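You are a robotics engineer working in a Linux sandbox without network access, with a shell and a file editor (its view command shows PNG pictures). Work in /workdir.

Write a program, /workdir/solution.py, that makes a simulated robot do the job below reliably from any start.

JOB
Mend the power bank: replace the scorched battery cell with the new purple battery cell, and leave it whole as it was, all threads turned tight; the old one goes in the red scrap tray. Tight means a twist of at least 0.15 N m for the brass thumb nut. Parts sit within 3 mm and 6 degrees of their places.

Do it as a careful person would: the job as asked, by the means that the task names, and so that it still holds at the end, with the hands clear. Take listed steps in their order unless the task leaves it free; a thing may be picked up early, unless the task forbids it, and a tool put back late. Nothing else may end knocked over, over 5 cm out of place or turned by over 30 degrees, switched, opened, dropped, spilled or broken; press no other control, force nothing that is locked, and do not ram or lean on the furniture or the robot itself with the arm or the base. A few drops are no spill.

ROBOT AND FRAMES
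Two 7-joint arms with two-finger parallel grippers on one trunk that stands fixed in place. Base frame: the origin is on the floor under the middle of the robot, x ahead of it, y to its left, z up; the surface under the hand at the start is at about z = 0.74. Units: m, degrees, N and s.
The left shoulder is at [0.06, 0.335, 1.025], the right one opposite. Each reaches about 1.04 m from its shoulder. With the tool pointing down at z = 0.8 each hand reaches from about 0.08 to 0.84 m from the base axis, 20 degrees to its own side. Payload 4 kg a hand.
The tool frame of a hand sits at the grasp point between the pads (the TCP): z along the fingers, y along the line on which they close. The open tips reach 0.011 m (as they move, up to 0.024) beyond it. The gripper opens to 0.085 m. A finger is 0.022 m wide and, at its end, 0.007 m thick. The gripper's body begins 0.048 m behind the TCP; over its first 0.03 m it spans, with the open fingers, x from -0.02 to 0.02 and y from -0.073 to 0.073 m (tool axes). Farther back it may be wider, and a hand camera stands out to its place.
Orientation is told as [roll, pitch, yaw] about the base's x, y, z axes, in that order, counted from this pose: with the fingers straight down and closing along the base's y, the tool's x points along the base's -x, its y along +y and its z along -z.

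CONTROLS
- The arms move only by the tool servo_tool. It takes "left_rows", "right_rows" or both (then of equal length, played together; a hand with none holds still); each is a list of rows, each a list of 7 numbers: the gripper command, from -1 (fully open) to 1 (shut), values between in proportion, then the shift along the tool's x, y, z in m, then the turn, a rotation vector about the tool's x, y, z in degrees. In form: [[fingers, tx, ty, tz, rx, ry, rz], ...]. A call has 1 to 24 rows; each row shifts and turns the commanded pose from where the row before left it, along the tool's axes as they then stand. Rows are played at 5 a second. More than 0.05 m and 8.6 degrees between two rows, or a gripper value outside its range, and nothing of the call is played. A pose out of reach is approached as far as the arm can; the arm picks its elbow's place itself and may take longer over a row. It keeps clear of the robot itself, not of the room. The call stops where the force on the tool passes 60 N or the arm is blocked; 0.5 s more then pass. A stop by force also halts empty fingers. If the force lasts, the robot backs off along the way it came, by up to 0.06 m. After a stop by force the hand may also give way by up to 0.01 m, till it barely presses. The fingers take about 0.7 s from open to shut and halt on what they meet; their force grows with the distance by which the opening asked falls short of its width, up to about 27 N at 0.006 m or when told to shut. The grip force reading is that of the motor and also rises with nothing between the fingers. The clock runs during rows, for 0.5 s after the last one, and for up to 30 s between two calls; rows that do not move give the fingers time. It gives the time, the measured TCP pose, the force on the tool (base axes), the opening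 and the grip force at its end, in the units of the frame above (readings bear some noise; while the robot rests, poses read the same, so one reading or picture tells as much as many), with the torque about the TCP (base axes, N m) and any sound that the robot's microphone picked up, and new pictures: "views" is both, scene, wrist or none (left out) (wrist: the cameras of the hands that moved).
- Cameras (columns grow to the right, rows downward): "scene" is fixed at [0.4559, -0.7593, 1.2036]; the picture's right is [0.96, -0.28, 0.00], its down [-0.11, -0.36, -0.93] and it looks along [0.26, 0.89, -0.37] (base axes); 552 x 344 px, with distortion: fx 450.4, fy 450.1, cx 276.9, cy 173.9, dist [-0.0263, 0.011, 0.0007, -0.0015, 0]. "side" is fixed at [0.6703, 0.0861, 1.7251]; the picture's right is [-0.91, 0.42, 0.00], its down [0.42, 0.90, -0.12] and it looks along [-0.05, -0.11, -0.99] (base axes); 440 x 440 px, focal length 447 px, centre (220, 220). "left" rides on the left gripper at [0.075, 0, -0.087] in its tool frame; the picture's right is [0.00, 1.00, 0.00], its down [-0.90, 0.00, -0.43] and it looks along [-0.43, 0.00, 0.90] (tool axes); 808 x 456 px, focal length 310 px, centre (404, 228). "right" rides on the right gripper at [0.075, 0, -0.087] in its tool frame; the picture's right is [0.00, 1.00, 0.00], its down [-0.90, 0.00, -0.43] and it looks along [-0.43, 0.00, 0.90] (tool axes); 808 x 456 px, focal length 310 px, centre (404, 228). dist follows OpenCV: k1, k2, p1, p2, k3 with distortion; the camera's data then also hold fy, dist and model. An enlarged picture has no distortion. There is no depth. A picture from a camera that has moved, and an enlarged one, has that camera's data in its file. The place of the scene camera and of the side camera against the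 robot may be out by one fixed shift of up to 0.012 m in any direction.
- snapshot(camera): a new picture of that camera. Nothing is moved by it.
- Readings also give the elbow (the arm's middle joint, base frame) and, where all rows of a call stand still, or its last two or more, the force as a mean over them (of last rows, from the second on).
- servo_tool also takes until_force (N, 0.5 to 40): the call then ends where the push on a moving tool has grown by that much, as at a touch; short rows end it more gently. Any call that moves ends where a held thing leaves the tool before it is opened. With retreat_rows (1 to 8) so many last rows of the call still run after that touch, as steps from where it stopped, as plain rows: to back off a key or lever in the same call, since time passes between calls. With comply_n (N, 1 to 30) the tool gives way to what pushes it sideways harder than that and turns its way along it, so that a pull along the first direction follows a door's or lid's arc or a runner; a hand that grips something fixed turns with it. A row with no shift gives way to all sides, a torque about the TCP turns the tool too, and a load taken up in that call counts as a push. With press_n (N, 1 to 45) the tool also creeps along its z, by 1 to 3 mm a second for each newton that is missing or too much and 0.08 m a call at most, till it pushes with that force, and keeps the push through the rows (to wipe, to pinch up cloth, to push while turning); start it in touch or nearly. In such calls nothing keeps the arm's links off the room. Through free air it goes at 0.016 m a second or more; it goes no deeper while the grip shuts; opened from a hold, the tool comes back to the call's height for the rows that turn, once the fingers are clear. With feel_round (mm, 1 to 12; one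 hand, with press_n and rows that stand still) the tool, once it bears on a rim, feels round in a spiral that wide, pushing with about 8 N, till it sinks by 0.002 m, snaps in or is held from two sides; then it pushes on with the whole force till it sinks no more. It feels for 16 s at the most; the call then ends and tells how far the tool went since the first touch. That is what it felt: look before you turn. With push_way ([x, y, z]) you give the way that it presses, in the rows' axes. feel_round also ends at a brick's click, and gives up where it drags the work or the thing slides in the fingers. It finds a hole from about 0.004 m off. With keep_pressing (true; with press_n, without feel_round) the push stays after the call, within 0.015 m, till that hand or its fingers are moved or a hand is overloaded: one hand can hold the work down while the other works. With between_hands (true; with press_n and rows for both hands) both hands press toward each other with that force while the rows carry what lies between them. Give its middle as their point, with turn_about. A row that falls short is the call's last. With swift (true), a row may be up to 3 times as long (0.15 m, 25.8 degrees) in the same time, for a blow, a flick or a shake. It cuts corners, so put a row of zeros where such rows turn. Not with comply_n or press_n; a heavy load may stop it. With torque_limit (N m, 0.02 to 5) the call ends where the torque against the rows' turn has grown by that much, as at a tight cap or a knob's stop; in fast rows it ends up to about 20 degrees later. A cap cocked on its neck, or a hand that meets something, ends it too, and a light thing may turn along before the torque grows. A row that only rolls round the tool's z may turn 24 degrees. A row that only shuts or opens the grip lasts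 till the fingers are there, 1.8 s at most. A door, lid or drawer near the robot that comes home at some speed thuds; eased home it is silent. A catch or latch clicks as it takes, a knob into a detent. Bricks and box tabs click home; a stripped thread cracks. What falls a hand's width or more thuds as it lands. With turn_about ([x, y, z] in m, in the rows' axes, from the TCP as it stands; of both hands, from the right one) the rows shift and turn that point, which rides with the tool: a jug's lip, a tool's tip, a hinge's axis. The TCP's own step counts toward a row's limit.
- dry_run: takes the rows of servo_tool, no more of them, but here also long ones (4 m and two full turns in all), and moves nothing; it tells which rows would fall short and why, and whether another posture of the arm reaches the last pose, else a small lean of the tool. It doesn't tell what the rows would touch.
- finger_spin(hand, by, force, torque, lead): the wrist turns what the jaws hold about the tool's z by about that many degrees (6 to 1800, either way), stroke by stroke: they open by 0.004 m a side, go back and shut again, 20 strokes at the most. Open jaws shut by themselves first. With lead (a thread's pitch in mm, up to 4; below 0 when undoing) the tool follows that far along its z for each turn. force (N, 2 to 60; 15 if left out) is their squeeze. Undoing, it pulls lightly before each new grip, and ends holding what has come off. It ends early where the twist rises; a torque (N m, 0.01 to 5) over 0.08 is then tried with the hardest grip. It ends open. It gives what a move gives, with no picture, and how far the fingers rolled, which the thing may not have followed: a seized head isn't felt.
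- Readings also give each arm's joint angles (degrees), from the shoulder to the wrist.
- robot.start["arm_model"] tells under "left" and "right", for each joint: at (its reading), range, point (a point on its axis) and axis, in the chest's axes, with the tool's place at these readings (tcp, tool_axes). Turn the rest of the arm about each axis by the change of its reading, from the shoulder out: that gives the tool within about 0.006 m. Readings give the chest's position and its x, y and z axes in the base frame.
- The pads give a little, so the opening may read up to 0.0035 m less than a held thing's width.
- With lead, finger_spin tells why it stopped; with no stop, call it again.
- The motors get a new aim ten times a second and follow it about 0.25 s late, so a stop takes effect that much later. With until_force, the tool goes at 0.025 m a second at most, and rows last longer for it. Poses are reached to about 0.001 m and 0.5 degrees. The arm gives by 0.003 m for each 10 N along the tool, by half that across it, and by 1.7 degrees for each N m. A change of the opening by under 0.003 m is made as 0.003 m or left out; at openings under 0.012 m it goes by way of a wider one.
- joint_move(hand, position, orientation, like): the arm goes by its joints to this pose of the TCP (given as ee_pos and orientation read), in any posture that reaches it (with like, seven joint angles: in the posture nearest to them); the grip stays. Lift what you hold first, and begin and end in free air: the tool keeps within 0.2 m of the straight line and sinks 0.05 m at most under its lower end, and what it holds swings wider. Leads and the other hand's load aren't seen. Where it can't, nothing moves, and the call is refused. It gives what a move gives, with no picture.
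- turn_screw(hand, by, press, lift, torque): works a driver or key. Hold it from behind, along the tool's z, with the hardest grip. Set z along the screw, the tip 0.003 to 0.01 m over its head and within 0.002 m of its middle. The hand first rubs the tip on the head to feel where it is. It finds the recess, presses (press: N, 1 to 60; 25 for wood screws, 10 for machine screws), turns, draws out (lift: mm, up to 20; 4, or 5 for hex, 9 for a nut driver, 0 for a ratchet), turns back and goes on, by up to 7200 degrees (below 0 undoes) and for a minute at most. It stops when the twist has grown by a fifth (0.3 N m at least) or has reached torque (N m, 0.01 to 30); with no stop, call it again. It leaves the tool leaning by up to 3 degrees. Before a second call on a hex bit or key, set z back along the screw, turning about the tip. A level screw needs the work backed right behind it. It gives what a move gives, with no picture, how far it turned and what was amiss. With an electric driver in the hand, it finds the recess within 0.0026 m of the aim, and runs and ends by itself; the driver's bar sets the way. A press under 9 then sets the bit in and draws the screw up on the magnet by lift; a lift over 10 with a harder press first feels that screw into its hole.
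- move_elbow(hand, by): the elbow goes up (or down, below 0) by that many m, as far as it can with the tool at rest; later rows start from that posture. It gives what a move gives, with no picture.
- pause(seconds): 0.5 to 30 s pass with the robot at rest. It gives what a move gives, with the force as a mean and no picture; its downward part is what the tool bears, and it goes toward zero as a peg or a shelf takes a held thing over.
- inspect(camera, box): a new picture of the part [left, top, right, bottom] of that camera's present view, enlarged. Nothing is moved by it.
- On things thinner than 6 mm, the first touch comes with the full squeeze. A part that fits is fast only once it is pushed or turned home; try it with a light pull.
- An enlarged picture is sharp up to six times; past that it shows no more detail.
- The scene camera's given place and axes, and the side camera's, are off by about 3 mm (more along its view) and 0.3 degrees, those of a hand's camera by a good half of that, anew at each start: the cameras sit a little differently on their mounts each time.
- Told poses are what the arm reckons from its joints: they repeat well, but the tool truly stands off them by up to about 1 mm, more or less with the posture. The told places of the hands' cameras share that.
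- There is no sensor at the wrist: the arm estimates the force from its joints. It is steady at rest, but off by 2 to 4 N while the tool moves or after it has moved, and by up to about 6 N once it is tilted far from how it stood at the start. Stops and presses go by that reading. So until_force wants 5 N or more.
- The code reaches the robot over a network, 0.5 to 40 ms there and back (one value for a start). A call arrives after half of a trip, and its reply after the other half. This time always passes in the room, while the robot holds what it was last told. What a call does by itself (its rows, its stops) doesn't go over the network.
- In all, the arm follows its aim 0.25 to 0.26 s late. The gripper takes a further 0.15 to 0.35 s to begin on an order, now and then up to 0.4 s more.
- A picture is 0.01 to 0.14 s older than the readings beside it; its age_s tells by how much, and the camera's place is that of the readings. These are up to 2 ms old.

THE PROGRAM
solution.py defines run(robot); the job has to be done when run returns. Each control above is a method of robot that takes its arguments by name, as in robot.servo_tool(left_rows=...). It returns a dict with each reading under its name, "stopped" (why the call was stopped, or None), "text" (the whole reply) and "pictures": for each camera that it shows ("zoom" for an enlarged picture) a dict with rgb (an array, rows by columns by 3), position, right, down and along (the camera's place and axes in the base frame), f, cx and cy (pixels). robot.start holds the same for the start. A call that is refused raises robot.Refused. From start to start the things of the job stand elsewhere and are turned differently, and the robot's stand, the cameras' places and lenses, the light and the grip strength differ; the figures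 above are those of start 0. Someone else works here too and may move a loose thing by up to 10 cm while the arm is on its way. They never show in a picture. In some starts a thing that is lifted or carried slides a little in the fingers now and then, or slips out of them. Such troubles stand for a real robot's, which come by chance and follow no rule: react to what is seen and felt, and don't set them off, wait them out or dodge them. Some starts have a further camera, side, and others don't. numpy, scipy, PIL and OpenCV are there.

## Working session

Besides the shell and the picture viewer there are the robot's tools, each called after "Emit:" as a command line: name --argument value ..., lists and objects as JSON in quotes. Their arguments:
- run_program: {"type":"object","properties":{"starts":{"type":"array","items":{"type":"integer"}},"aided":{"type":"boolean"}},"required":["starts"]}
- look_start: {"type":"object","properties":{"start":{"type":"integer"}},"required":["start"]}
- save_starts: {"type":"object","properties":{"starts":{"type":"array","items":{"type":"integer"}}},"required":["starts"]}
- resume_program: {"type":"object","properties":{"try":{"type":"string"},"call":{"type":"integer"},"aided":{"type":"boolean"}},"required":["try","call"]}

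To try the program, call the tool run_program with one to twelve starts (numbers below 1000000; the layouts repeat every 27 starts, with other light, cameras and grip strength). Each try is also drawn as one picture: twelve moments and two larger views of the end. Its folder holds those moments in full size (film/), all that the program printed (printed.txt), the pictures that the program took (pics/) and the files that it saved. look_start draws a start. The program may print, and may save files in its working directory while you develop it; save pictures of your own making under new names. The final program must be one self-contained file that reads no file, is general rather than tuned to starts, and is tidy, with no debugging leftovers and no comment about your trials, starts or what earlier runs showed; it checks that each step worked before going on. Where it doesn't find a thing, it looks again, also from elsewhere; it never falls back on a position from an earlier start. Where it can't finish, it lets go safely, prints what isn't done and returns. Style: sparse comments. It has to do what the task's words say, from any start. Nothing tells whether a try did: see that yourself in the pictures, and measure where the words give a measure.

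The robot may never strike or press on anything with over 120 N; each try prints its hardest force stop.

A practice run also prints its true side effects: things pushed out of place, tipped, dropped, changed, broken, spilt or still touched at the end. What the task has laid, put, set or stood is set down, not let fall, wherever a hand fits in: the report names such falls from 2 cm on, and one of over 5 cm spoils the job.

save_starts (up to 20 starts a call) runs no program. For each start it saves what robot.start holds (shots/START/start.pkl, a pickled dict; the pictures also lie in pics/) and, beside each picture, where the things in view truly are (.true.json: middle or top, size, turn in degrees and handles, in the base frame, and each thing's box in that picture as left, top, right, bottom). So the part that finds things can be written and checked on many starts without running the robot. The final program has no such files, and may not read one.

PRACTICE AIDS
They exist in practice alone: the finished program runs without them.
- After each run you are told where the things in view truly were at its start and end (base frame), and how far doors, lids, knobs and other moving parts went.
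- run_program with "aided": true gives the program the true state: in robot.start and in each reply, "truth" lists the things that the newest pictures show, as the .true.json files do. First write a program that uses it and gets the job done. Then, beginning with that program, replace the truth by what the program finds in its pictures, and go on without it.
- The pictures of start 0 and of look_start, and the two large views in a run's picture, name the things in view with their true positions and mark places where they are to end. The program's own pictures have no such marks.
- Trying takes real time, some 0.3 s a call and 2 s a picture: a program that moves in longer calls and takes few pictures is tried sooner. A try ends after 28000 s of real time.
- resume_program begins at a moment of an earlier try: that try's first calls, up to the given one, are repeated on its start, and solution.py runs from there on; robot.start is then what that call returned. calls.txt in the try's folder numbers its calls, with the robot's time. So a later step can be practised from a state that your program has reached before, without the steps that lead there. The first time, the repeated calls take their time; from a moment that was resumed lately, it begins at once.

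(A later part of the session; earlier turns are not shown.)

Emit:
run_program --starts '[1,2,3,4,5,6]'

```text
start 1: the program ran to its end; ended at 24 s after 21 calls; force stops 0; side effects: none; picture: runs/008_start1/film.png
truly, at the start (base frame, m): power bank cover middle [0.705, 0.06, 0.766], turned -90.0 degrees; purple battery cell middle [0.834, -0.025, 0.754], turned 144.0 degrees; brass thumb nut middle [0.705, 0.181, 0.79], turned -90.0 degrees; brass thumb nut middle [0.705, -0.061, 0.79], turned -90.0 degrees; red scrap tray inside top [0.725, 0.275, 0.749], turned -77.0 degrees; red scrap tray middle [0.725, 0.275, 0.758], turned -77.0 degrees; power bank middle [0.705, 0.06, 0.77], turned -90.0 degrees; blue work mat middle [0.715, 0.06, 0.742], turned -90.0 degrees; cell cradle middle [0.775, -0.14, 0.75], turned -90.0 degrees
truly, at the end (base frame, m): power bank cover middle [0.705, 0.06, 0.766], turned -90.0 degrees; purple battery cell middle [0.834, -0.025, 0.754], turned 144.0 degrees; brass thumb nut middle [0.705, 0.181, 0.79], turned -90.0 degrees; brass thumb nut middle [0.705, -0.061, 0.79], turned -90.0 degrees; red scrap tray inside top [0.725, 0.275, 0.749], turned -77.0 degrees; cell cradle middle [0.775, -0.14, 0.75], turned -90.0 degrees; power bank middle [0.705, 0.06, 0.77], turned -90.0 degrees; blue work mat middle [0.715, 0.06, 0.742], turned -90.0 degrees; red scrap tray middle [0.725, 0.275, 0.758], turned -77.0 degrees
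 0.0851
pause 6.0 [ 0.5999 -0.2001  0.8995] [0.0, -0.2, -90.0] [ 0.6 -0.5 -0.2] [-0.04, 0.16, -0.15] 0.0851
again 6.7 [ 0.6004 -0.1992  0.9005] [0.0, -0.2, -90.0] [0.6 0.5 0.1] [-0.08, 0.03, -0.31] 0.0851
again 7.4 [ 0.5997 -0.2003  0.8996] [-0.1, 0.5, -90.0] [-0.3 -1.1 -0.3] [-0.05, 0.07, -0.08] 0.0851
again 8.1 [ 0.5998 -0.2003  0.8999] [0.0, -0.2, -90.0] [-0.1 -1.6  0.3] [0.21, -0.03, -0.24] 0.0851
x+.3 8.8 [ 0.5997 -0.2002  0.8997] [0.0, -0.2, -90.0] [ 0.  -1.6  0.3] [0.23, -0.04, -0.25] 0.0851
x+.3 9.5 [ 0.5997 -0.2002  0.8997] [0.0, -0.2, -90.0] [-0.1 -1.7  0.3] [0.23, -0.04, -0.24] 0.0851
x+.3 10.2 [ 0.5993 -0.1993  0.8995] [-0.1, -0.2, -90.0] [-0.4 -1.   0.6] [0.26, -0.07, -0.04] 0.0851
y+.3 10.9 [ 0.5996 -0.1993  0.9   ] [0.0, -0.2, -90.0] [ 0.2 -0.4 -0.8] [0.11, -0.13, -0.07] 0.0851
y+.3 11.7 [ 0.6    -0.1995  0.8998] [0.0, -0.2, -90.5] [ 1.4  0.2 -0.6] [0.19, 0.05, -0.11] 0.0851
y+.3 12.4 [ 0.6008 -0.1993  0.8995] [0.0, -0.2, -90.5] [-0.4  0.3 -0.3] [-0.06, 0.08, -0.01] 0.0851
z+20 13.1 [ 0.6007 -0.1991  0.8799] [0.0, -0.2, -90.5] [ 0.4 -0.3  0.2] [0.13, 0.2, -0.27] 0.0851
z+20 13.8 [ 0.6003 -0.1995  0.8599] [0.1, -0.2, -90.5] [0.8 0.1 0.5] [0.0, 0.11, -0.1] 0.0851
z+20 14.5 [ 0.601  -0.1992  0.8402] [0.0, -0.2, -90.5] [ 0.8  0.9 -0.2] [-0.2, 0.12, -0.11] 0.0851
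rz 16.2 [ 0.6012 -0.1985  0.8405] [-0.1, 0.0, 173.2] [ 0.6  0.  -0.1] [0.03, 0.03, -0.2] 0.0851
rz 18.4 [ 0.601  -0.1988  0.8405] [-0.4, 0.1, 77.4] [ 0.1 -0.7 -1.1] [-0.07, 0.13, -0.27] 0.0851
rz 22.9 [ 0.6009 -0.1997  0.8399] [0.1, 0.0, 5.5] [-0.4  0.2 -0.2] [-0.06, -0.17, -0.08] 0.0851
pause 23.9 [ 0.6008 -0.1993  0.8397] [0.1, 0.0, 5.3] [-0.3  0.4  0. ] [-0.06, -0.07, -0.07] 0.0851
row 1 steps farther than a row can; nothing moved
time: 23.9
left_ee_pos: [0.4896, 0.2361, 1.0583]
left_orientation: [0.1, 0.0, 0.0]
left_force: [0.2, 0.0, -0.4]
left_mean force: [0.26, -0.06, -0.26]
left_wrist_torque: [0.0, 0.05, 0.02]
left_finger_gap: 0.0851
left_grasp_force: 0.0
left_joint angles: [-18.1, 24.4, -46.7, 81.2, 17.8, 82.0, 151.5]
left_elbow: [0.219, 0.3899, 1.41]
right_ee_pos: [0.6008, -0.1993, 0.8397]
right_orientation: [0.1, 0.0, 5.3]
right_force: [-0.3, 0.4, 0.0]
right_mean force: [-0.32, 0.36, 0.03]
right_wrist_torque: [-0.06, -0.07, -0.07]
right_finger_gap: 0.0851
right_grasp_force: 0.1
right_joint angles: [-15.0, 60.4, -62.0, 77.9, 53.5, 72.8, 135.6]
right_elbow: [0.4091, -0.432, 1.2369]
chest position: [0.0, 0.0, 1.0247]
chest axes: [[1.0, 0.0, 0.0], [0.0, 1.0, 0.0], [0.0, 0.0, 1.0]]

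start 2: the program ran to its end; ended at 24 s after 21 calls; force stops 0; side effects: none; picture: runs/008_start2/film.png
truly, at the start (base frame, m): power bank cover middle [0.605, 0.11, 0.766], turned -90.0 degrees; purple battery cell middle [0.68, 0.021, 0.754], turned 147.0 degrees; brass thumb nut middle [0.605, 0.231, 0.79], turned -90.0 degrees; brass thumb nut middle [0.605, -0.011, 0.79], turned -90.0 degrees; red scrap tray inside top [0.703, 0.202, 0.749], turned 68.0 degrees; power bank middle [0.605, 0.11, 0.77], turned -90.0 degrees; blue work mat middle [0.615, 0.11, 0.742], turned -90.0 degrees; cell cradle middle [0.675, -0.09, 0.75], turned -90.0 degrees; red scrap tray middle [0.703, 0.202, 0.758], turned 68.0 degrees
truly, at the end (base frame, m): power bank cover middle [0.605, 0.11, 0.766], turned -90.0 degrees; purple battery cell middle [0.68, 0.021, 0.754], turned 147.0 degrees; brass thumb nut middle [0.605, 0.231, 0.79], turned -90.0 degrees; brass thumb nut middle [0.605, -0.011, 0.79], turned -90.0 degrees; red scrap tray inside top [0.703, 0.202, 0.749], turned 68.0 degrees; cell cradle middle [0.675, -0.09, 0.75], turned -90.0 degrees; power bank middle [0.605, 0.11, 0.77], turned -90.0 degrees; blue work mat middle [0.615, 0.11, 0.742], turned -90.0 degrees; yellow screen cloth middle [0.938, -0.434, 0.761], its own corners [[0.943, -0.325, 0.742], [0.991, -0.404, 0.747], [0.864, -0.536, 0.741], [0.895, -0.401, 0.741]], 21% lying open; red scrap tray middle [0.703, 0.202, 0.758], turned 68.0 degrees
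 0.0, 0.05] 0.0853
pause 6.0 [ 0.6006 -0.2     0.8998] [0.3, 0.1, -90.1] [ 0.6 -0.2  1.2] [0.04, 0.0, 0.05] 0.0853
again 6.8 [ 0.5994 -0.1997  0.9009] [-0.4, -0.1, -90.1] [ 1.3 -0.6  0.2] [0.0, 0.2, 0.13] 0.0853
again 7.5 [ 0.6004 -0.2001  0.9001] [0.3, 0.1, -90.1] [ 1.2 -0.2 -0.6] [-0.02, 0.16, 0.03] 0.0853
again 8.2 [ 0.5997 -0.2005  0.8992] [-0.2, -0.1, -89.6] [ 1.2 -1.2 -0.9] [0.19, 0.1, 0.06] 0.0853
x+.3 8.9 [ 0.5996 -0.1994  0.8997] [-0.1, -0.1, -89.7] [ 0.9 -0.7 -0.2] [0.18, 0.09, 0.08] 0.0853
x+.3 9.6 [ 0.5996 -0.1995  0.8997] [-0.1, 0.0, -89.7] [ 0.8 -0.8 -0.3] [0.19, 0.08, 0.08] 0.0853
x+.3 10.4 [ 0.5996 -0.1995  0.8996] [-0.1, 0.0, -89.7] [ 1.  -0.6 -0.1] [0.16, 0.1, 0.08] 0.0853
y+.3 11.1 [ 0.5996 -0.1995  0.8997] [-0.1, 0.0, -89.7] [ 0.9 -0.8 -0.2] [0.19, 0.09, 0.08] 0.0853
y+.3 11.8 [ 0.6002 -0.2     0.8995] [-0.1, 0.0, -90.2] [ 1.4 -0.2  0.2] [0.0, 0.21, 0.06] 0.0853
y+.3 12.5 [ 0.6002 -0.2     0.8994] [-0.1, -0.1, -90.2] [ 1.5 -0.4  0.2] [0.01, 0.22, 0.06] 0.0853
z+20 13.2 [ 0.6008 -0.1999  0.8793] [-0.1, -0.1, -90.2] [ 1.1 -0.2  1.1] [0.0, -0.02, 0.12] 0.0853
z+20 14.0 [ 0.6003 -0.1993  0.8601] [-0.1, 0.0, -90.2] [ 1.1 -1.4  0. ] [0.12, 0.19, 0.11] 0.0853
z+20 14.7 [ 0.6007 -0.1998  0.8395] [-0.1, 0.0, -90.2] [ 1.1 -1.   0.6] [0.14, 0.0, 0.08] 0.0853
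rz 16.4 [ 0.6012 -0.1985  0.8398] [0.1, 0.1, 173.4] [ 0.3 -0.1  0.8] [-0.12, -0.11, 0.08] 0.0853
rz 18.7 [ 0.6007 -0.1992  0.8398] [-0.1, 0.1, 77.7] [ 0.1 -1.6  1.3] [0.16, 0.0, 0.13] 0.0853
rz 23.3 [ 0.6009 -0.1992  0.84  ] [0.0, 0.0, 5.8] [-1.1 -0.2  1.1] [0.03, -0.26, 0.07] 0.0853
pause 24.3 [ 0.6007 -0.1989  0.84  ] [0.0, 0.1, 5.7] [-1.2 -0.2  1.2] [0.02, -0.22, 0.09] 0.0853
row 1 steps farther than a row can; nothing moved
time: 24.3
left_ee_pos: [0.4517, 0.3015, 1.0967]
left_orientation: [-0.1, -0.1, 0.0]
left_force: [-0.8, 0.6, 0.7]
left_mean force: [-0.81, 0.63, 0.73]
left_wrist_torque: [-0.07, -0.16, -0.08]
left_finger_gap: 0.0853
left_grasp_force: 0.1
left_joint angles: [-42.6, 23.4, -69.8, 83.4, 21.8, 88.2, 153.8]
left_elbow: [0.1718, 0.4461, 1.413]
right_ee_pos: [0.6007, -0.1989, 0.84]
right_orientation: [0.0, 0.1, 5.7]
right_force: [-1.2, -0.2, 1.2]
right_mean force: [-1.22, -0.27, 1.17]
right_wrist_torque: [0.02, -0.22, 0.09]
right_finger_gap: 0.0853
right_grasp_force: 0.1
right_joint angles: [-14.6, 59.9, -61.0, 77.8, 52.6, 72.3, 136.5]
right_elbow: [0.4071, -0.4299, 1.24]
chest position: [-0.0001, -0.0002, 1.0247]
chest axes: [[1.0, 0.0, 0.0], [0.0, 1.0, 0.0], [0.0, 0.0, 1.0]]

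start 3: the program ran to its end; ended at 24 s after 21 calls; force stops 0; side effects: none; picture: runs/008_start3/film.png
truly, at the start (base frame, m): power bank cover middle [0.655, 0.06, 0.766], turned -90.0 degrees; purple battery cell middle [0.649, -0.165, 0.754], turned -12.0 degrees; brass thumb nut middle [0.655, 0.181, 0.79], turned -90.0 degrees; brass thumb nut middle [0.655, -0.061, 0.79], turned -90.0 degrees; red scrap tray inside top [0.642, 0.269, 0.749], turned 179.0 degrees; red scrap tray middle [0.642, 0.269, 0.758], turned 179.0 degrees; power bank middle [0.655, 0.06, 0.77], turned -90.0 degrees; blue work mat middle [0.665, 0.06, 0.742], turned -90.0 degrees; cell cradle middle [0.725, -0.14, 0.75], turned -90.0 degrees
truly, at the end (base frame, m): power bank cover middle [0.655, 0.06, 0.766], turned -90.0 degrees; purple battery cell middle [0.649, -0.165, 0.754], turned -12.0 degrees; brass thumb nut middle [0.655, 0.181, 0.79], turned -90.0 degrees; brass thumb nut middle [0.655, -0.061, 0.79], turned -90.0 degrees; red scrap tray inside top [0.642, 0.269, 0.749], turned 179.0 degrees; cell cradle middle [0.725, -0.14, 0.75], turned -90.0 degrees; power bank middle [0.655, 0.06, 0.77], turned -90.0 degrees; red scrap tray middle [0.642, 0.269, 0.758], turned 179.0 degrees; blue work mat middle [0.665, 0.06, 0.742], turned -90.0 degrees
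3
pause 6.0 [ 0.6005 -0.2001  0.9008] [0.1, 0.0, -90.0] [-0.3  1.4 -0.5] [-0.05, 0.1, -0.02] 0.0853
again 6.7 [ 0.5996 -0.1996  0.8996] [0.1, 0.0, -90.0] [-0.5  1.2 -1.2] [-0.03, 0.15, -0.03] 0.0853
again 7.4 [ 0.6003 -0.2     0.9009] [0.2, 0.0, -90.0] [-0.4  0.7 -1.4] [0.04, 0.11, -0.05] 0.0853
again 8.1 [ 0.6003 -0.1999  0.8995] [-0.3, 0.3, -90.0] [ 0.2  1.  -0.6] [-0.09, 0.2, 0.0] 0.0853
x+.3 8.8 [ 0.6003 -0.1999  0.8995] [-0.3, 0.3, -90.0] [ 0.2  1.  -0.6] [-0.09, 0.18, 0.0] 0.0853
x+.3 9.5 [ 0.6003 -0.1999  0.8995] [-0.3, 0.3, -90.0] [ 0.2  1.1 -0.6] [-0.12, 0.18, 0.03] 0.0853
x+.3 10.2 [ 0.6003 -0.1998  0.8995] [-0.3, 0.3, -90.0] [ 0.2  1.1 -0.7] [-0.12, 0.18, 0.02] 0.0853
y+.3 10.9 [ 0.6007 -0.1989  0.8996] [-0.3, 0.3, -90.0] [ 0.3  1.2 -0.8] [-0.11, 0.18, 0.02] 0.0853
y+.3 11.6 [ 0.6008 -0.1992  0.8993] [-0.5, 0.0, -90.4] [-0.1  1.2 -1.1] [-0.08, 0.14, -0.03] 0.0853
y+.3 12.3 [ 0.6008 -0.1993  0.8998] [-0.4, 0.0, -90.4] [ 0.1  1.1 -1.2] [-0.07, 0.16, 0.0] 0.0853
z+20 13.0 [ 0.6013 -0.1988  0.8794] [-0.4, 0.0, -90.4] [-1.9 -0.4  1.3] [0.04, -0.12, -0.14] 0.0853
z+20 13.7 [ 0.6    -0.199   0.8598] [-0.4, 0.0, -90.4] [-0.6  1.5 -0.8] [-0.23, 0.17, -0.01] 0.0853
z+20 14.4 [ 0.601  -0.1987  0.8395] [-0.4, 0.0, -90.4] [-1.7  1.7 -0.5] [-0.19, 0.04, 0.05] 0.0853
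rz 16.1 [ 0.6006 -0.1982  0.8395] [0.1, -0.2, 173.5] [-1.1  2.3 -1.1] [-0.26, -0.1, -0.02] 0.0853
rz 18.3 [ 0.6004 -0.1987  0.84  ] [0.1, 0.0, 77.3] [-0.9  0.6 -0.8] [-0.17, 0.01, 0.05] 0.0853
rz 22.8 [ 0.601  -0.1993  0.8401] [0.1, 0.3, 5.7] [-2.2  1.9  0.1] [-0.26, -0.15, -0.12] 0.0853
pause 23.8 [ 0.6006 -0.1992  0.8396] [0.0, 0.4, 5.5] [-2.2  2.2  0.6] [-0.3, -0.15, -0.09] 0.0853
row 1 steps farther than a row can; nothing moved
time: 23.8
left_ee_pos: [0.5222, 0.3464, 0.9924]
left_orientation: [0.1, 0.1, -0.1]
left_force: [-2.8, 3.4, 1.6]
left_mean force: [-2.85, 3.56, 1.64]
left_wrist_torque: [-0.35, -0.42, -0.1]
left_finger_gap: 0.0853
left_grasp_force: 0.0
left_joint angles: [27.2, 27.5, 45.3, 87.9, -20.0, 73.1, -159.2]
left_elbow: [0.2399, 0.246, 1.3959]
right_ee_pos: [0.6006, -0.1992, 0.8396]
right_orientation: [0.0, 0.4, 5.5]
right_force: [-2.2, 2.2, 0.6]
right_mean force: [-2.14, 2.14, 0.52]
right_wrist_torque: [-0.3, -0.15, -0.09]
right_finger_gap: 0.0853
right_grasp_force: 0.2
right_joint angles: [-14.9, 60.7, -62.1, 77.4, 53.4, 73.3, 136.0]
right_elbow: [0.4103, -0.432, 1.2361]
chest position: [0.0001, -0.0001, 1.0249]
chest axes: [[1.0, 0.0, 0.0], [0.0, 1.0, 0.0], [0.0, 0.0, 1.0]]

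start 4: the program ran to its end; ended at 24 s after 21 calls; force stops 0; side effects: none; picture: runs/008_start4/film.png
truly, at the start (base frame, m): power bank cover middle [0.655, -0.04, 0.766], turned -90.0 degrees; purple battery cell middle [0.786, -0.152, 0.754], turned 77.0 degrees; brass thumb nut middle [0.655, 0.081, 0.79], turned -90.0 degrees; brass thumb nut middle [0.655, -0.161, 0.79], turned -90.0 degrees; red scrap tray inside top [0.737, 0.15, 0.749], turned -90.0 degrees; cell cradle middle [0.725, -0.24, 0.75], turned -90.0 degrees; power bank middle [0.655, -0.04, 0.77], turned -90.0 degrees; red scrap tray middle [0.737, 0.15, 0.758], turned -90.0 degrees; blue work mat middle [0.665, -0.04, 0.742], turned -90.0 degrees
truly, at the end (base frame, m): power bank cover middle [0.655, -0.04, 0.766], turned -90.0 degrees; purple battery cell middle [0.786, -0.152, 0.754], turned 77.0 degrees; brass thumb nut middle [0.655, 0.081, 0.79], turned -90.0 degrees; brass thumb nut middle [0.655, -0.161, 0.79], turned -90.0 degrees; red scrap tray inside top [0.737, 0.15, 0.749], turned -90.0 degrees; cell cradle middle [0.725, -0.24, 0.75], turned -90.0 degrees; power bank middle [0.655, -0.04, 0.77], turned -90.0 degrees; blue work mat middle [0.665, -0.04, 0.742], turned -90.0 degrees; power bank leaflet middle [0.944, -0.169, 0.873], turned -92.0 degrees; red scrap tray middle [0.737, 0.15, 0.758], turned -90.0 degrees
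] 0.0851
pause 6.0 [ 0.6    -0.2006  0.8997] [-0.1, -0.3, -89.9] [-0.3 -3.3 -1.4] [0.24, -0.28, 0.0] 0.0851
again 6.7 [ 0.6001 -0.1991  0.8995] [0.0, 0.5, -89.9] [-0.1 -1.8 -1. ] [0.13, -0.23, 0.02] 0.0851
again 7.4 [ 0.6    -0.2009  0.9008] [0.0, -0.3, -90.5] [-0.9 -2.   0.5] [0.17, -0.3, 0.08] 0.0851
again 8.1 [ 0.5994 -0.1997  0.8992] [0.0, -0.3, -89.9] [-0.3 -2.5  1.7] [0.21, -0.21, 0.04] 0.0851
x+.3 8.8 [ 0.5995 -0.1998  0.8994] [0.0, -0.3, -89.9] [-0.2 -2.5  1.9] [0.21, -0.21, 0.04] 0.0851
x+.3 9.5 [ 0.6005 -0.1992  0.8999] [0.0, -0.3, -89.9] [-1.8 -2.8  1.3] [0.27, -0.49, 0.06] 0.0851
x+.3 10.2 [ 0.5997 -0.1985  0.8995] [-0.1, -0.3, -89.9] [-0.3 -2.9  0.3] [0.27, -0.23, 0.02] 0.0851
y+.3 11.0 [ 0.5998 -0.1985  0.8998] [0.0, -0.3, -89.9] [ 0.2 -2.7  0.4] [0.25, -0.16, 0.02] 0.0851
y+.3 11.7 [ 0.6005 -0.1992  0.8997] [0.0, -0.3, -90.0] [ 1.1 -2.8  0.3] [0.2, -0.07, -0.01] 0.0851
y+.3 12.4 [ 0.6001 -0.198   0.8996] [0.0, 0.2, -90.2] [ 0.2 -2.5 -0.2] [0.1, -0.29, -0.08] 0.0851
z+20 13.1 [ 0.6009 -0.1984  0.8795] [-0.1, 0.2, -90.3] [-0.8 -1.3 -0.4] [-0.02, -0.47, 0.05] 0.0851
z+20 13.8 [ 0.6008 -0.198   0.8595] [0.0, 0.2, -90.2] [-1.6 -2.9  0.3] [0.32, -0.5, 0.11] 0.0851
z+20 14.5 [ 0.6005 -0.1982  0.8389] [-0.1, 0.2, -90.2] [ 0.8 -1.8 -0.4] [-0.02, -0.24, 0.04] 0.0851
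rz 16.3 [ 0.6005 -0.1983  0.8393] [-0.3, -0.1, 173.4] [ 1.5 -2.7  0.6] [0.28, -0.02, -0.26] 0.0851
rz 18.3 [ 0.6003 -0.1981  0.8393] [-0.1, -0.2, 77.4] [-1.9 -1.4 -1.1] [0.12, -0.62, -0.01] 0.0851
rz 22.8 [ 0.6009 -0.198   0.8392] [0.4, 0.0, 5.9] [-0.9 -1.1 -0.7] [0.11, -0.57, 0.01] 0.0851
pause 23.8 [ 0.6008 -0.1983  0.8389] [0.3, 0.0, 5.6] [-0.3 -2.9 -2.3] [0.3, -0.44, 0.03] 0.0851
row 1 steps farther than a row can; nothing moved
time: 23.8
left_ee_pos: [0.4953, 0.2246, 1.05]
left_orientation: [0.0, 0.0, 0.0]
left_force: [-0.7, 1.2, 0.5]
left_mean force: [-0.69, 1.18, 0.45]
left_wrist_torque: [-0.18, -0.11, -0.05]
left_finger_gap: 0.0851
left_grasp_force: 0.1
left_joint angles: [-2.9, 21.3, -24.0, 81.4, 8.7, 79.1, 158.6]
left_elbow: [0.2099, 0.343, 1.418]
right_ee_pos: [0.6008, -0.1983, 0.8389]
right_orientation: [0.3, 0.0, 5.6]
right_force: [-0.3, -2.9, -2.3]
right_mean force: [-0.67, -3.0, -2.26]
right_wrist_torque: [0.3, -0.44, 0.03]
right_finger_gap: 0.0851
right_grasp_force: 0.1
right_joint angles: [-17.1, 65.3, -71.1, 77.8, 61.1, 78.3, 132.1]
right_elbow: [0.42, -0.4509, 1.206]
chest position: [-0.0, -0.0001, 1.0249]
chest axes: [[1.0, 0.0, 0.0], [0.0, 1.0, 0.0], [0.0, 0.0, 1.0]]

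start 5: the program ran to its end; ended at 24 s after 21 calls; force stops 0; side effects: none; picture: runs/008_start5/film.png
truly, at the start (base frame, m): power bank cover middle [0.655, 0.01, 0.766], turned -90.0 degrees; purple battery cell middle [0.653, -0.22, 0.754], turned -97.0 degrees; brass thumb nut middle [0.655, 0.131, 0.79], turned -90.0 degrees; brass thumb nut middle [0.655, -0.111, 0.79], turned -90.0 degrees; red scrap tray inside top [0.737, 0.2, 0.749], turned -90.0 degrees; cell cradle middle [0.725, -0.19, 0.75], turned -90.0 degrees; power bank middle [0.655, 0.01, 0.77], turned -90.0 degrees; blue work mat middle [0.665, 0.01, 0.742], turned -90.0 degrees; red scrap tray middle [0.737, 0.2, 0.758], turned -90.0 degrees
truly, at the end (base frame, m): power bank cover middle [0.655, 0.01, 0.766], turned -90.0 degrees; purple battery cell middle [0.653, -0.22, 0.754], turned -97.0 degrees; brass thumb nut middle [0.655, 0.131, 0.79], turned -90.0 degrees; brass thumb nut middle [0.655, -0.111, 0.79], turned -90.0 degrees; red scrap tray inside top [0.737, 0.2, 0.749], turned -90.0 degrees; cell cradle middle [0.725, -0.19, 0.75], turned -90.0 degrees; power bank middle [0.655, 0.01, 0.77], turned -90.0 degrees; blue work mat middle [0.665, 0.01, 0.742], turned -90.0 degrees; red scrap tray middle [0.737, 0.2, 0.758], turned -90.0 degrees
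  0.8998] [-0.1, 0.0, -89.7] [ 1.8  0.8 -0.3] [-0.26, 0.32, 0.06] 0.085
pause 6.0 [ 0.5998 -0.2003  0.8998] [-0.1, 0.0, -89.7] [ 1.8  0.8 -0.4] [-0.26, 0.32, 0.06] 0.085
again 6.7 [ 0.6003 -0.1992  0.9001] [-0.1, 0.0, -90.2] [ 1.3  0.8 -0.3] [-0.12, 0.32, 0.05] 0.085
again 7.4 [ 0.5997 -0.2002  0.8997] [-0.1, 0.0, -90.2] [1.3 1.1 0. ] [-0.2, 0.35, -0.02] 0.085
again 8.1 [ 0.6006 -0.2008  0.9009] [0.5, 0.1, -89.7] [ 0.9 -0.1  0.3] [0.04, 0.26, -0.04] 0.085
x+.3 8.8 [ 0.6003 -0.2003  0.9006] [0.4, 0.1, -89.7] [ 1.1 -0.1  0. ] [-0.04, 0.34, -0.02] 0.085
x+.3 9.5 [ 0.6003 -0.2003  0.9006] [0.4, 0.1, -89.7] [ 1.1 -0.2  0. ] [-0.04, 0.35, -0.02] 0.085
x+.3 10.2 [ 0.6003 -0.2003  0.9007] [0.4, 0.1, -89.7] [ 1.1 -0.2  0. ] [-0.04, 0.34, -0.01] 0.085
y+.3 10.9 [ 0.6009 -0.1994  0.9006] [0.4, 0.1, -89.7] [ 1.3 -0.2  0. ] [-0.03, 0.26, 0.05] 0.085
y+.3 11.7 [ 0.6008 -0.1994  0.9005] [0.4, 0.1, -90.3] [1.6 0.2 0.2] [-0.06, 0.24, 0.09] 0.085
y+.3 12.3 [ 0.6009 -0.1994  0.9006] [0.4, 0.1, -90.2] [1.6 0.2 0.2] [-0.07, 0.25, 0.1] 0.085
z+20 13.1 [ 0.601  -0.199   0.8802] [0.3, 0.1, -90.2] [2.4 0.  1.9] [-0.03, 0.4, 0.09] 0.085
z+20 13.8 [ 0.6014 -0.1998  0.8609] [0.4, 0.1, -90.2] [0.8 0.  1.8] [-0.01, 0.27, 0.06] 0.085
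z+20 14.6 [ 0.6015 -0.199   0.84  ] [0.3, 0.1, -90.2] [2.1 0.3 0.6] [-0.03, 0.4, 0.14] 0.085
rz 16.2 [ 0.602  -0.1998  0.8413] [-0.2, 0.3, 173.1] [ 1.5 -0.7 -0.4] [0.1, 0.35, 0.04] 0.085
rz 18.3 [ 0.6018 -0.1989  0.8399] [-0.4, 0.1, 77.5] [1.8 0.2 1. ] [-0.08, 0.29, 0.1] 0.085
rz 23.0 [ 0.602  -0.2004  0.8407] [0.2, -0.2, 5.6] [ 1.1 -0.6 -0.8] [0.02, 0.42, 0.05] 0.085
pause 24.0 [ 0.6018 -0.2     0.8406] [0.2, -0.2, 5.5] [ 1.2 -0.4 -0.7] [0.0, 0.35, 0.1] 0.085
row 1 steps farther than a row can; nothing moved
time: 24.0
left_ee_pos: [0.4735, 0.2667, 1.0703]
left_orientation: [-0.1, 0.0, 0.1]
left_force: [1.0, 0.9, 0.9]
left_mean force: [0.96, 0.95, 0.92]
left_wrist_torque: [-0.13, 0.12, -0.03]
left_finger_gap: 0.085
left_grasp_force: 0.1
left_joint angles: [-26.8, 22.2, -52.0, 83.3, 17.4, 82.9, 154.6]
left_elbow: [0.194, 0.4059, 1.416]
right_ee_pos: [0.6018, -0.2, 0.8406]
right_orientation: [0.2, -0.2, 5.5]
right_force: [1.2, -0.4, -0.7]
right_mean force: [1.2, -0.48, -0.7]
right_wrist_torque: [0.0, 0.35, 0.1]
right_finger_gap: 0.085
right_grasp_force: 0.1
right_joint angles: [-15.1, 60.1, -61.6, 78.0, 53.1, 72.3, 136.2]
right_elbow: [0.4072, -0.433, 1.2391]
chest position: [-0.0, 0.0, 1.0248]
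chest axes: [[1.0, 0.0, 0.0], [0.0, 1.0, 0.0], [0.0, 0.0, 1.0]]

start 6: the program ran to its end; ended at 24 s after 21 calls; force stops 0; side effects: none; picture: runs/008_start6/film.png
truly, at the start (base frame, m): power bank cover middle [0.605, 0.06, 0.766], turned -90.0 degrees; purple battery cell middle [0.612, -0.142, 0.754], turned -92.0 degrees; brass thumb nut middle [0.605, 0.181, 0.79], turned -90.0 degrees; brass thumb nut middle [0.605, -0.061, 0.79], turned -90.0 degrees; red scrap tray inside top [0.711, 0.136, 0.749], turned 156.0 degrees; cell cradle middle [0.675, -0.14, 0.75], turned -90.0 degrees; power bank middle [0.605, 0.06, 0.77], turned -90.0 degrees; blue work mat middle [0.615, 0.06, 0.742], turned -90.0 degrees; red scrap tray middle [0.711, 0.136, 0.758], turned 156.0 degrees
truly, at the end (base frame, m): power bank cover middle [0.605, 0.06, 0.766], turned -90.0 degrees; purple battery cell middle [0.612, -0.142, 0.754], turned -92.0 degrees; brass thumb nut middle [0.605, 0.181, 0.79], turned -90.0 degrees; brass thumb nut middle [0.605, -0.061, 0.79], turned -90.0 degrees; red scrap tray inside top [0.711, 0.136, 0.749], turned 156.0 degrees; cell cradle middle [0.675, -0.14, 0.75], turned -90.0 degrees; power bank middle [0.605, 0.06, 0.77], turned -90.0 degrees; blue work mat middle [0.615, 0.06, 0.742], turned -90.0 degrees; red scrap tray middle [0.711, 0.136, 0.758], turned 156.0 degrees; yellow screen cloth middle [0.938, -0.484, 0.761], its own corners [[0.943, -0.375, 0.742], [0.991, -0.455, 0.747], [0.863, -0.586, 0.741], [0.895, -0.451, 0.741]], 21% lying open
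3] [0.08, 0.08, 0.12] 0.0853
pause 6.1 [ 0.6    -0.1997  0.9001] [0.1, 0.1, -89.9] [ 0.2 -0.7 -0.4] [0.1, 0.08, 0.12] 0.0853
again 6.8 [ 0.6    -0.1997  0.9001] [0.1, 0.1, -89.9] [ 0.3 -0.6 -0.4] [0.08, 0.08, 0.1] 0.0853
again 7.6 [ 0.6    -0.1997  0.9001] [0.1, 0.1, -89.9] [ 0.3 -0.6 -0.4] [0.09, 0.08, 0.12] 0.0853
again 8.3 [ 0.6003 -0.2009  0.9   ] [-0.4, 0.1, -90.4] [ 0.5 -1.  -0.5] [0.19, 0.15, 0.09] 0.0853
x+.3 9.1 [ 0.6001 -0.2008  0.8999] [-0.4, 0.1, -90.4] [ 0.4 -1.  -0.4] [0.17, 0.15, 0.08] 0.0853
x+.3 9.8 [ 0.6    -0.1997  0.8988] [-0.4, 0.1, -90.4] [ 0.6 -0.8 -0.3] [0.11, 0.1, 0.07] 0.0853
x+.3 10.6 [ 0.6001 -0.1997  0.8989] [-0.4, 0.1, -90.4] [ 0.6 -0.7 -0.2] [0.12, 0.09, 0.09] 0.0853
y+.3 11.3 [ 0.6001 -0.1997  0.8989] [-0.4, 0.1, -90.4] [ 0.6 -0.7 -0.3] [0.11, 0.08, 0.09] 0.0853
y+.3 12.0 [ 0.6011 -0.1998  0.8992] [-0.3, 0.1, -90.4] [ 0.9 -0.4  0.2] [0.12, 0.14, 0.05] 0.0853
y+.3 12.8 [ 0.6011 -0.1996  0.8991] [-0.4, -0.4, -90.9] [-0.6 -0.3  0.4] [0.09, -0.06, 0.02] 0.0853
z+20 13.5 [ 0.601  -0.1996  0.8799] [-0.4, -0.4, -90.9] [-0.4 -0.5  0.6] [0.1, -0.02, -0.04] 0.0853
z+20 14.2 [ 0.6007 -0.1995  0.8592] [-0.4, -0.4, -90.9] [-0.8 -0.8  1.3] [0.11, -0.19, 0.07] 0.0853
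z+20 15.0 [ 0.6002 -0.1991  0.84  ] [-0.4, -0.4, -90.9] [-0.5 -0.6  1.1] [0.19, -0.22, 0.2] 0.0853
rz 16.6 [ 0.601  -0.1992  0.8402] [0.2, -0.3, 173.2] [-0.9  0.5 -0.1] [0.01, -0.2, 0.04] 0.0853
rz 18.7 [ 0.601  -0.2001  0.8394] [0.1, 0.3, 76.8] [0.1 0.8 1.2] [0.07, -0.02, 0.0] 0.0853
rz 23.4 [ 0.6013 -0.1998  0.8391] [-0.1, 0.1, 5.2] [-0.8 -0.3 -0.6] [0.15, -0.1, 0.1] 0.0853
pause 24.4 [ 0.6007 -0.2     0.8396] [-0.2, 0.1, 5.1] [-0.9 -0.5  0. ] [0.16, -0.1, 0.1] 0.0853
row 1 steps farther than a row can; nothing moved
time: 24.4
left_ee_pos: [0.4742, 0.2658, 1.0777]
left_orientation: [0.0, -0.1, -0.1]
left_force: [-1.3, 0.1, 0.1]
left_mean force: [-1.29, 0.06, 0.12]
left_wrist_torque: [-0.11, -0.12, 0.06]
left_finger_gap: 0.0853
left_grasp_force: 0.1
left_joint angles: [-26.0, 21.8, -51.2, 82.1, 16.9, 84.1, 155.2]
left_elbow: [0.1931, 0.403, 1.417]
right_ee_pos: [0.6007, -0.2, 0.8396]
right_orientation: [-0.2, 0.1, 5.1]
right_force: [-0.9, -0.5, 0.0]
right_mean force: [-0.92, -0.55, 0.01]
right_wrist_torque: [0.16, -0.1, 0.1]
right_finger_gap: 0.0853
right_grasp_force: 0.0
right_joint angles: [-16.4, 63.9, -68.5, 77.7, 59.1, 77.0, 132.6]
right_elbow: [0.4169, -0.4449, 1.215]
chest position: [0.0001, 0.0, 1.0248]
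chest axes: [[1.0, 0.0, 0.0], [0.0, 1.0, 0.0], [0.0, 0.0, 1.0]]
```

```bash
cd /workdir; ls -ld --time-style=full-iso runs/*/printed.txt runs/*/solution.py; cat runs/*_start1/printed.txt; head -22 runs/*_start5/printed.txt
```

```text
-rw-r--r-- 1 agent agent 3176 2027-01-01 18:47:03.570501797 +0000 runs/003_start0/printed.txt
-rw-r--r-- 1 agent agent 2192 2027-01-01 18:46:55.051723413 +0000 runs/003_start0/solution.py
-rw-r--r-- 1 agent agent 2760 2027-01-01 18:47:50.238503240 +0000 runs/004_start0/printed.txt
-rw-r--r-- 1 agent agent 1959 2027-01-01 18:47:39.640911905 +0000 runs/004_start0/solution.py
-rw-r--r-- 1 agent agent  746 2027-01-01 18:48:37.206504692 +0000 runs/005_start0/printed.txt
-rw-r--r-- 1 agent agent 2255 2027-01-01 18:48:24.190540960 +0000 runs/005_start0/solution.py
-rw-r--r-- 1 agent agent 5733 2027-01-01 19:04:44.694534605 +0000 runs/006_start0/printed.txt
-rw-r--r-- 1 agent agent 2494 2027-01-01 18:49:56.869768542 +0000 runs/006_start0/solution.py
-rw-r--r-- 1 agent agent 5689 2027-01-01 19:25:13.790572608 +0000 runs/007_start0/printed.txt
-rw-r--r-- 1 agent agent 2558 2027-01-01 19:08:24.569648345 +0000 runs/007_start0/solution.py
-rw-r--r-- 1 agent agent 2788 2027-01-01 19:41:53.648887347 +0000 runs/008_start1/printed.txt
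-rw-r--r-- 1 agent agent 2674 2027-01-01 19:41:36.015492521 +0000 runs/008_start1/solution.py
-rw-r--r-- 1 agent agent 2768 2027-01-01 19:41:42.770603186 +0000 runs/008_start2/printed.txt
-rw-r--r-- 1 agent agent 2674 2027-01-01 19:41:24.393272400 +0000 runs/008_start2/solution.py
-rw-r--r-- 1 agent agent 2787 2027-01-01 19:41:42.204734537 +0000 runs/008_start3/printed.txt
-rw-r--r-- 1 agent agent 2674 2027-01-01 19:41:25.081249366 +0000 runs/008_start3/solution.py
-rw-r--r-- 1 agent agent 2787 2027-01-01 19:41:42.038827085 +0000 runs/008_start4/printed.txt
-rw-r--r-- 1 agent agent 2674 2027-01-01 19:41:24.888813556 +0000 runs/008_start4/solution.py
-rw-r--r-- 1 agent agent 2717 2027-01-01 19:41:42.280333824 +0000 runs/008_start5/printed.txt
-rw-r--r-- 1 agent agent 2674 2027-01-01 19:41:24.569871602 +0000 runs/008_start5/solution.py
-rw-r--r-- 1 agent agent 2756 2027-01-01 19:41:52.938899509 +0000 runs/008_start6/printed.txt
-rw-r--r-- 1 agent agent 2674 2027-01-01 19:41:35.880030425 +0000 runs/008_start6/solution.py
go 3.0 [ 0.6002 -0.2     0.8987] [-0.1, -0.1, -90.2] [ 0.6 -0.1 -0.3] [0.06, 0.13, -0.2] 0.0851
pause 4.0 [ 0.5999 -0.2001  0.8996] [0.0, -0.2, -90.0] [ 0.6 -0.5 -0.3] [-0.02, 0.15, -0.15] 0.0851
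pause 5.0 [ 0.5999 -0.2001  0.8995] [0.0, -0.2, -90.0] [ 0.6 -0.5 -0.3] [-0.03, 0.15, -0.16] 0.0851
pause 6.0 [ 0.5999 -0.2001  0.8995] [0.0, -0.2, -90.0] [ 0.6 -0.5 -0.2] [-0.04, 0.16, -0.15] 0.0851
again 6.7 [ 0.6004 -0.1992  0.9005] [0.0, -0.2, -90.0] [0.6 0.5 0.1] [-0.08, 0.03, -0.31] 0.0851
again 7.4 [ 0.5997 -0.2003  0.8996] [-0.1, 0.5, -90.0] [-0.3 -1.1 -0.3] [-0.05, 0.07, -0.08] 0.0851
again 8.1 [ 0.5998 -0.2003  0.8999] [0.0, -0.2, -90.0] [-0.1 -1.6  0.3] [0.21, -0.03, -0.24] 0.0851
x+.3 8.8 [ 0.5997 -0.2002  0.8997] [0.0, -0.2, -90.0] [ 0.  -1.6  0.3] [0.23, -0.04, -0.25] 0.0851
x+.3 9.5 [ 0.5997 -0.2002  0.8997] [0.0, -0.2, -90.0] [-0.1 -1.7  0.3] [0.23, -0.04, -0.24] 0.0851
x+.3 10.2 [ 0.5993 -0.1993  0.8995] [-0.1, -0.2, -90.0] [-0.4 -1.   0.6] [0.26, -0.07, -0.04] 0.0851
y+.3 10.9 [ 0.5996 -0.1993  0.9   ] [0.0, -0.2, -90.0] [ 0.2 -0.4 -0.8] [0.11, -0.13, -0.07] 0.0851
y+.3 11.7 [ 0.6    -0.1995  0.8998] [0.0, -0.2, -90.5] [ 1.4  0.2 -0.6] [0.19, 0.05, -0.11] 0.0851
y+.3 12.4 [ 0.6008 -0.1993  0.8995] [0.0, -0.2, -90.5] [-0.4  0.3 -0.3] [-0.06, 0.08, -0.01] 0.0851
z+20 13.1 [ 0.6007 -0.1991  0.8799] [0.0, -0.2, -90.5] [ 0.4 -0.3  0.2] [0.13, 0.2, -0.27] 0.0851
z+20 13.8 [ 0.6003 -0.1995  0.8599] [0.1, -0.2, -90.5] [0.8 0.1 0.5] [0.0, 0.11, -0.1] 0.0851
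z+20 14.5 [ 0.601  -0.1992  0.8402] [0.0, -0.2, -90.5] [ 0.8  0.9 -0.2] [-0.2, 0.12, -0.11] 0.0851
rz 16.2 [ 0.6012 -0.1985  0.8405] [-0.1, 0.0, 173.2] [ 0.6  0.  -0.1] [0.03, 0.03, -0.2] 0.0851
rz 18.4 [ 0.601  -0.1988  0.8405] [-0.4, 0.1, 77.4] [ 0.1 -0.7 -1.1] [-0.07, 0.13, -0.27] 0.0851
rz 22.9 [ 0.6009 -0.1997  0.8399] [0.1, 0.0, 5.5] [-0.4  0.2 -0.2] [-0.06, -0.17, -0.08] 0.0851
pause 23.9 [ 0.6008 -0.1993  0.8397] [0.1, 0.0, 5.3] [-0.3  0.4  0. ] [-0.06, -0.07, -0.07] 0.0851
row 1 steps farther than a row can; nothing moved
time: 23.9
left_ee_pos: [0.4896, 0.2361, 1.0583]
left_orientation: [0.1, 0.0, 0.0]
left_force: [0.2, 0.0, -0.4]
left_mean force: [0.26, -0.06, -0.26]
left_wrist_torque: [0.0, 0.05, 0.02]
left_finger_gap: 0.0851
left_grasp_force: 0.0
left_joint angles: [-18.1, 24.4, -46.7, 81.2, 17.8, 82.0, 151.5]
left_elbow: [0.219, 0.3899, 1.41]
right_ee_pos: [0.6008, -0.1993, 0.8397]
right_orientation: [0.1, 0.0, 5.3]
right_force: [-0.3, 0.4, 0.0]
right_mean force: [-0.32, 0.36, 0.03]
right_wrist_torque: [-0.06, -0.07, -0.07]
right_finger_gap: 0.0851
right_grasp_force: 0.1
right_joint angles: [-15.0, 60.4, -62.0, 77.9, 53.5, 72.8, 135.6]
right_elbow: [0.4091, -0.432, 1.2369]
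chest position: [0.0, 0.0, 1.0247]
chest axes: [[1.0, 0.0, 0.0], [0.0, 1.0, 0.0], [0.0, 0.0, 1.0]]
go 3.0 [ 0.6    -0.2001  0.8995] [-0.2, 0.0, -89.8] [ 1.6  0.9 -0.2] [-0.2, 0.31, 0.1] 0.085
pause 4.0 [ 0.5998 -0.2003  0.8998] [-0.1, 0.0, -89.7] [ 1.8  0.8 -0.3] [-0.26, 0.32, 0.06] 0.085
pause 5.0 [ 0.5998 -0.2003  0.8998] [-0.1, 0.0, -89.7] [ 1.8  0.8 -0.3] [-0.26, 0.32, 0.06] 0.085
pause 6.0 [ 0.5998 -0.2003  0.8998] [-0.1, 0.0, -89.7] [ 1.8  0.8 -0.4] [-0.26, 0.32, 0.06] 0.085
again 6.7 [ 0.6003 -0.1992  0.9001] [-0.1, 0.0, -90.2] [ 1.3  0.8 -0.3] [-0.12, 0.32, 0.05] 0.085
again 7.4 [ 0.5997 -0.2002  0.8997] [-0.1, 0.0, -90.2] [1.3 1.1 0. ] [-0.2, 0.35, -0.02] 0.085
again 8.1 [ 0.6006 -0.2008  0.9009] [0.5, 0.1, -89.7] [ 0.9 -0.1  0.3] [0.04, 0.26, -0.04] 0.085
x+.3 8.8 [ 0.6003 -0.2003  0.9006] [0.4, 0.1, -89.7] [ 1.1 -0.1  0. ] [-0.04, 0.34, -0.02] 0.085
x+.3 9.5 [ 0.6003 -0.2003  0.9006] [0.4, 0.1, -89.7] [ 1.1 -0.2  0. ] [-0.04, 0.35, -0.02] 0.085
x+.3 10.2 [ 0.6003 -0.2003  0.9007] [0.4, 0.1, -89.7] [ 1.1 -0.2  0. ] [-0.04, 0.34, -0.01] 0.085
y+.3 10.9 [ 0.6009 -0.1994  0.9006] [0.4, 0.1, -89.7] [ 1.3 -0.2  0. ] [-0.03, 0.26, 0.05] 0.085
y+.3 11.7 [ 0.6008 -0.1994  0.9005] [0.4, 0.1, -90.3] [1.6 0.2 0.2] [-0.06, 0.24, 0.09] 0.085
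y+.3 12.3 [ 0.6009 -0.1994  0.9006] [0.4, 0.1, -90.2] [1.6 0.2 0.2] [-0.07, 0.25, 0.1] 0.085
z+20 13.1 [ 0.601  -0.199   0.8802] [0.3, 0.1, -90.2] [2.4 0.  1.9] [-0.03, 0.4, 0.09] 0.085
z+20 13.8 [ 0.6014 -0.1998  0.8609] [0.4, 0.1, -90.2] [0.8 0.  1.8] [-0.01, 0.27, 0.06] 0.085
z+20 14.6 [ 0.6015 -0.199   0.84  ] [0.3, 0.1, -90.2] [2.1 0.3 0.6] [-0.03, 0.4, 0.14] 0.085
rz 16.2 [ 0.602  -0.1998  0.8413] [-0.2, 0.3, 173.1] [ 1.5 -0.7 -0.4] [0.1, 0.35, 0.04] 0.085
rz 18.3 [ 0.6018 -0.1989  0.8399] [-0.4, 0.1, 77.5] [1.8 0.2 1. ] [-0.08, 0.29, 0.1] 0.085
rz 23.0 [ 0.602  -0.2004  0.8407] [0.2, -0.2, 5.6] [ 1.1 -0.6 -0.8] [0.02, 0.42, 0.05] 0.085
pause 24.0 [ 0.6018 -0.2     0.8406] [0.2, -0.2, 5.5] [ 1.2 -0.4 -0.7] [0.0, 0.35, 0.1] 0.085
row 1 steps farther than a row can; nothing moved
time: 24.0
```

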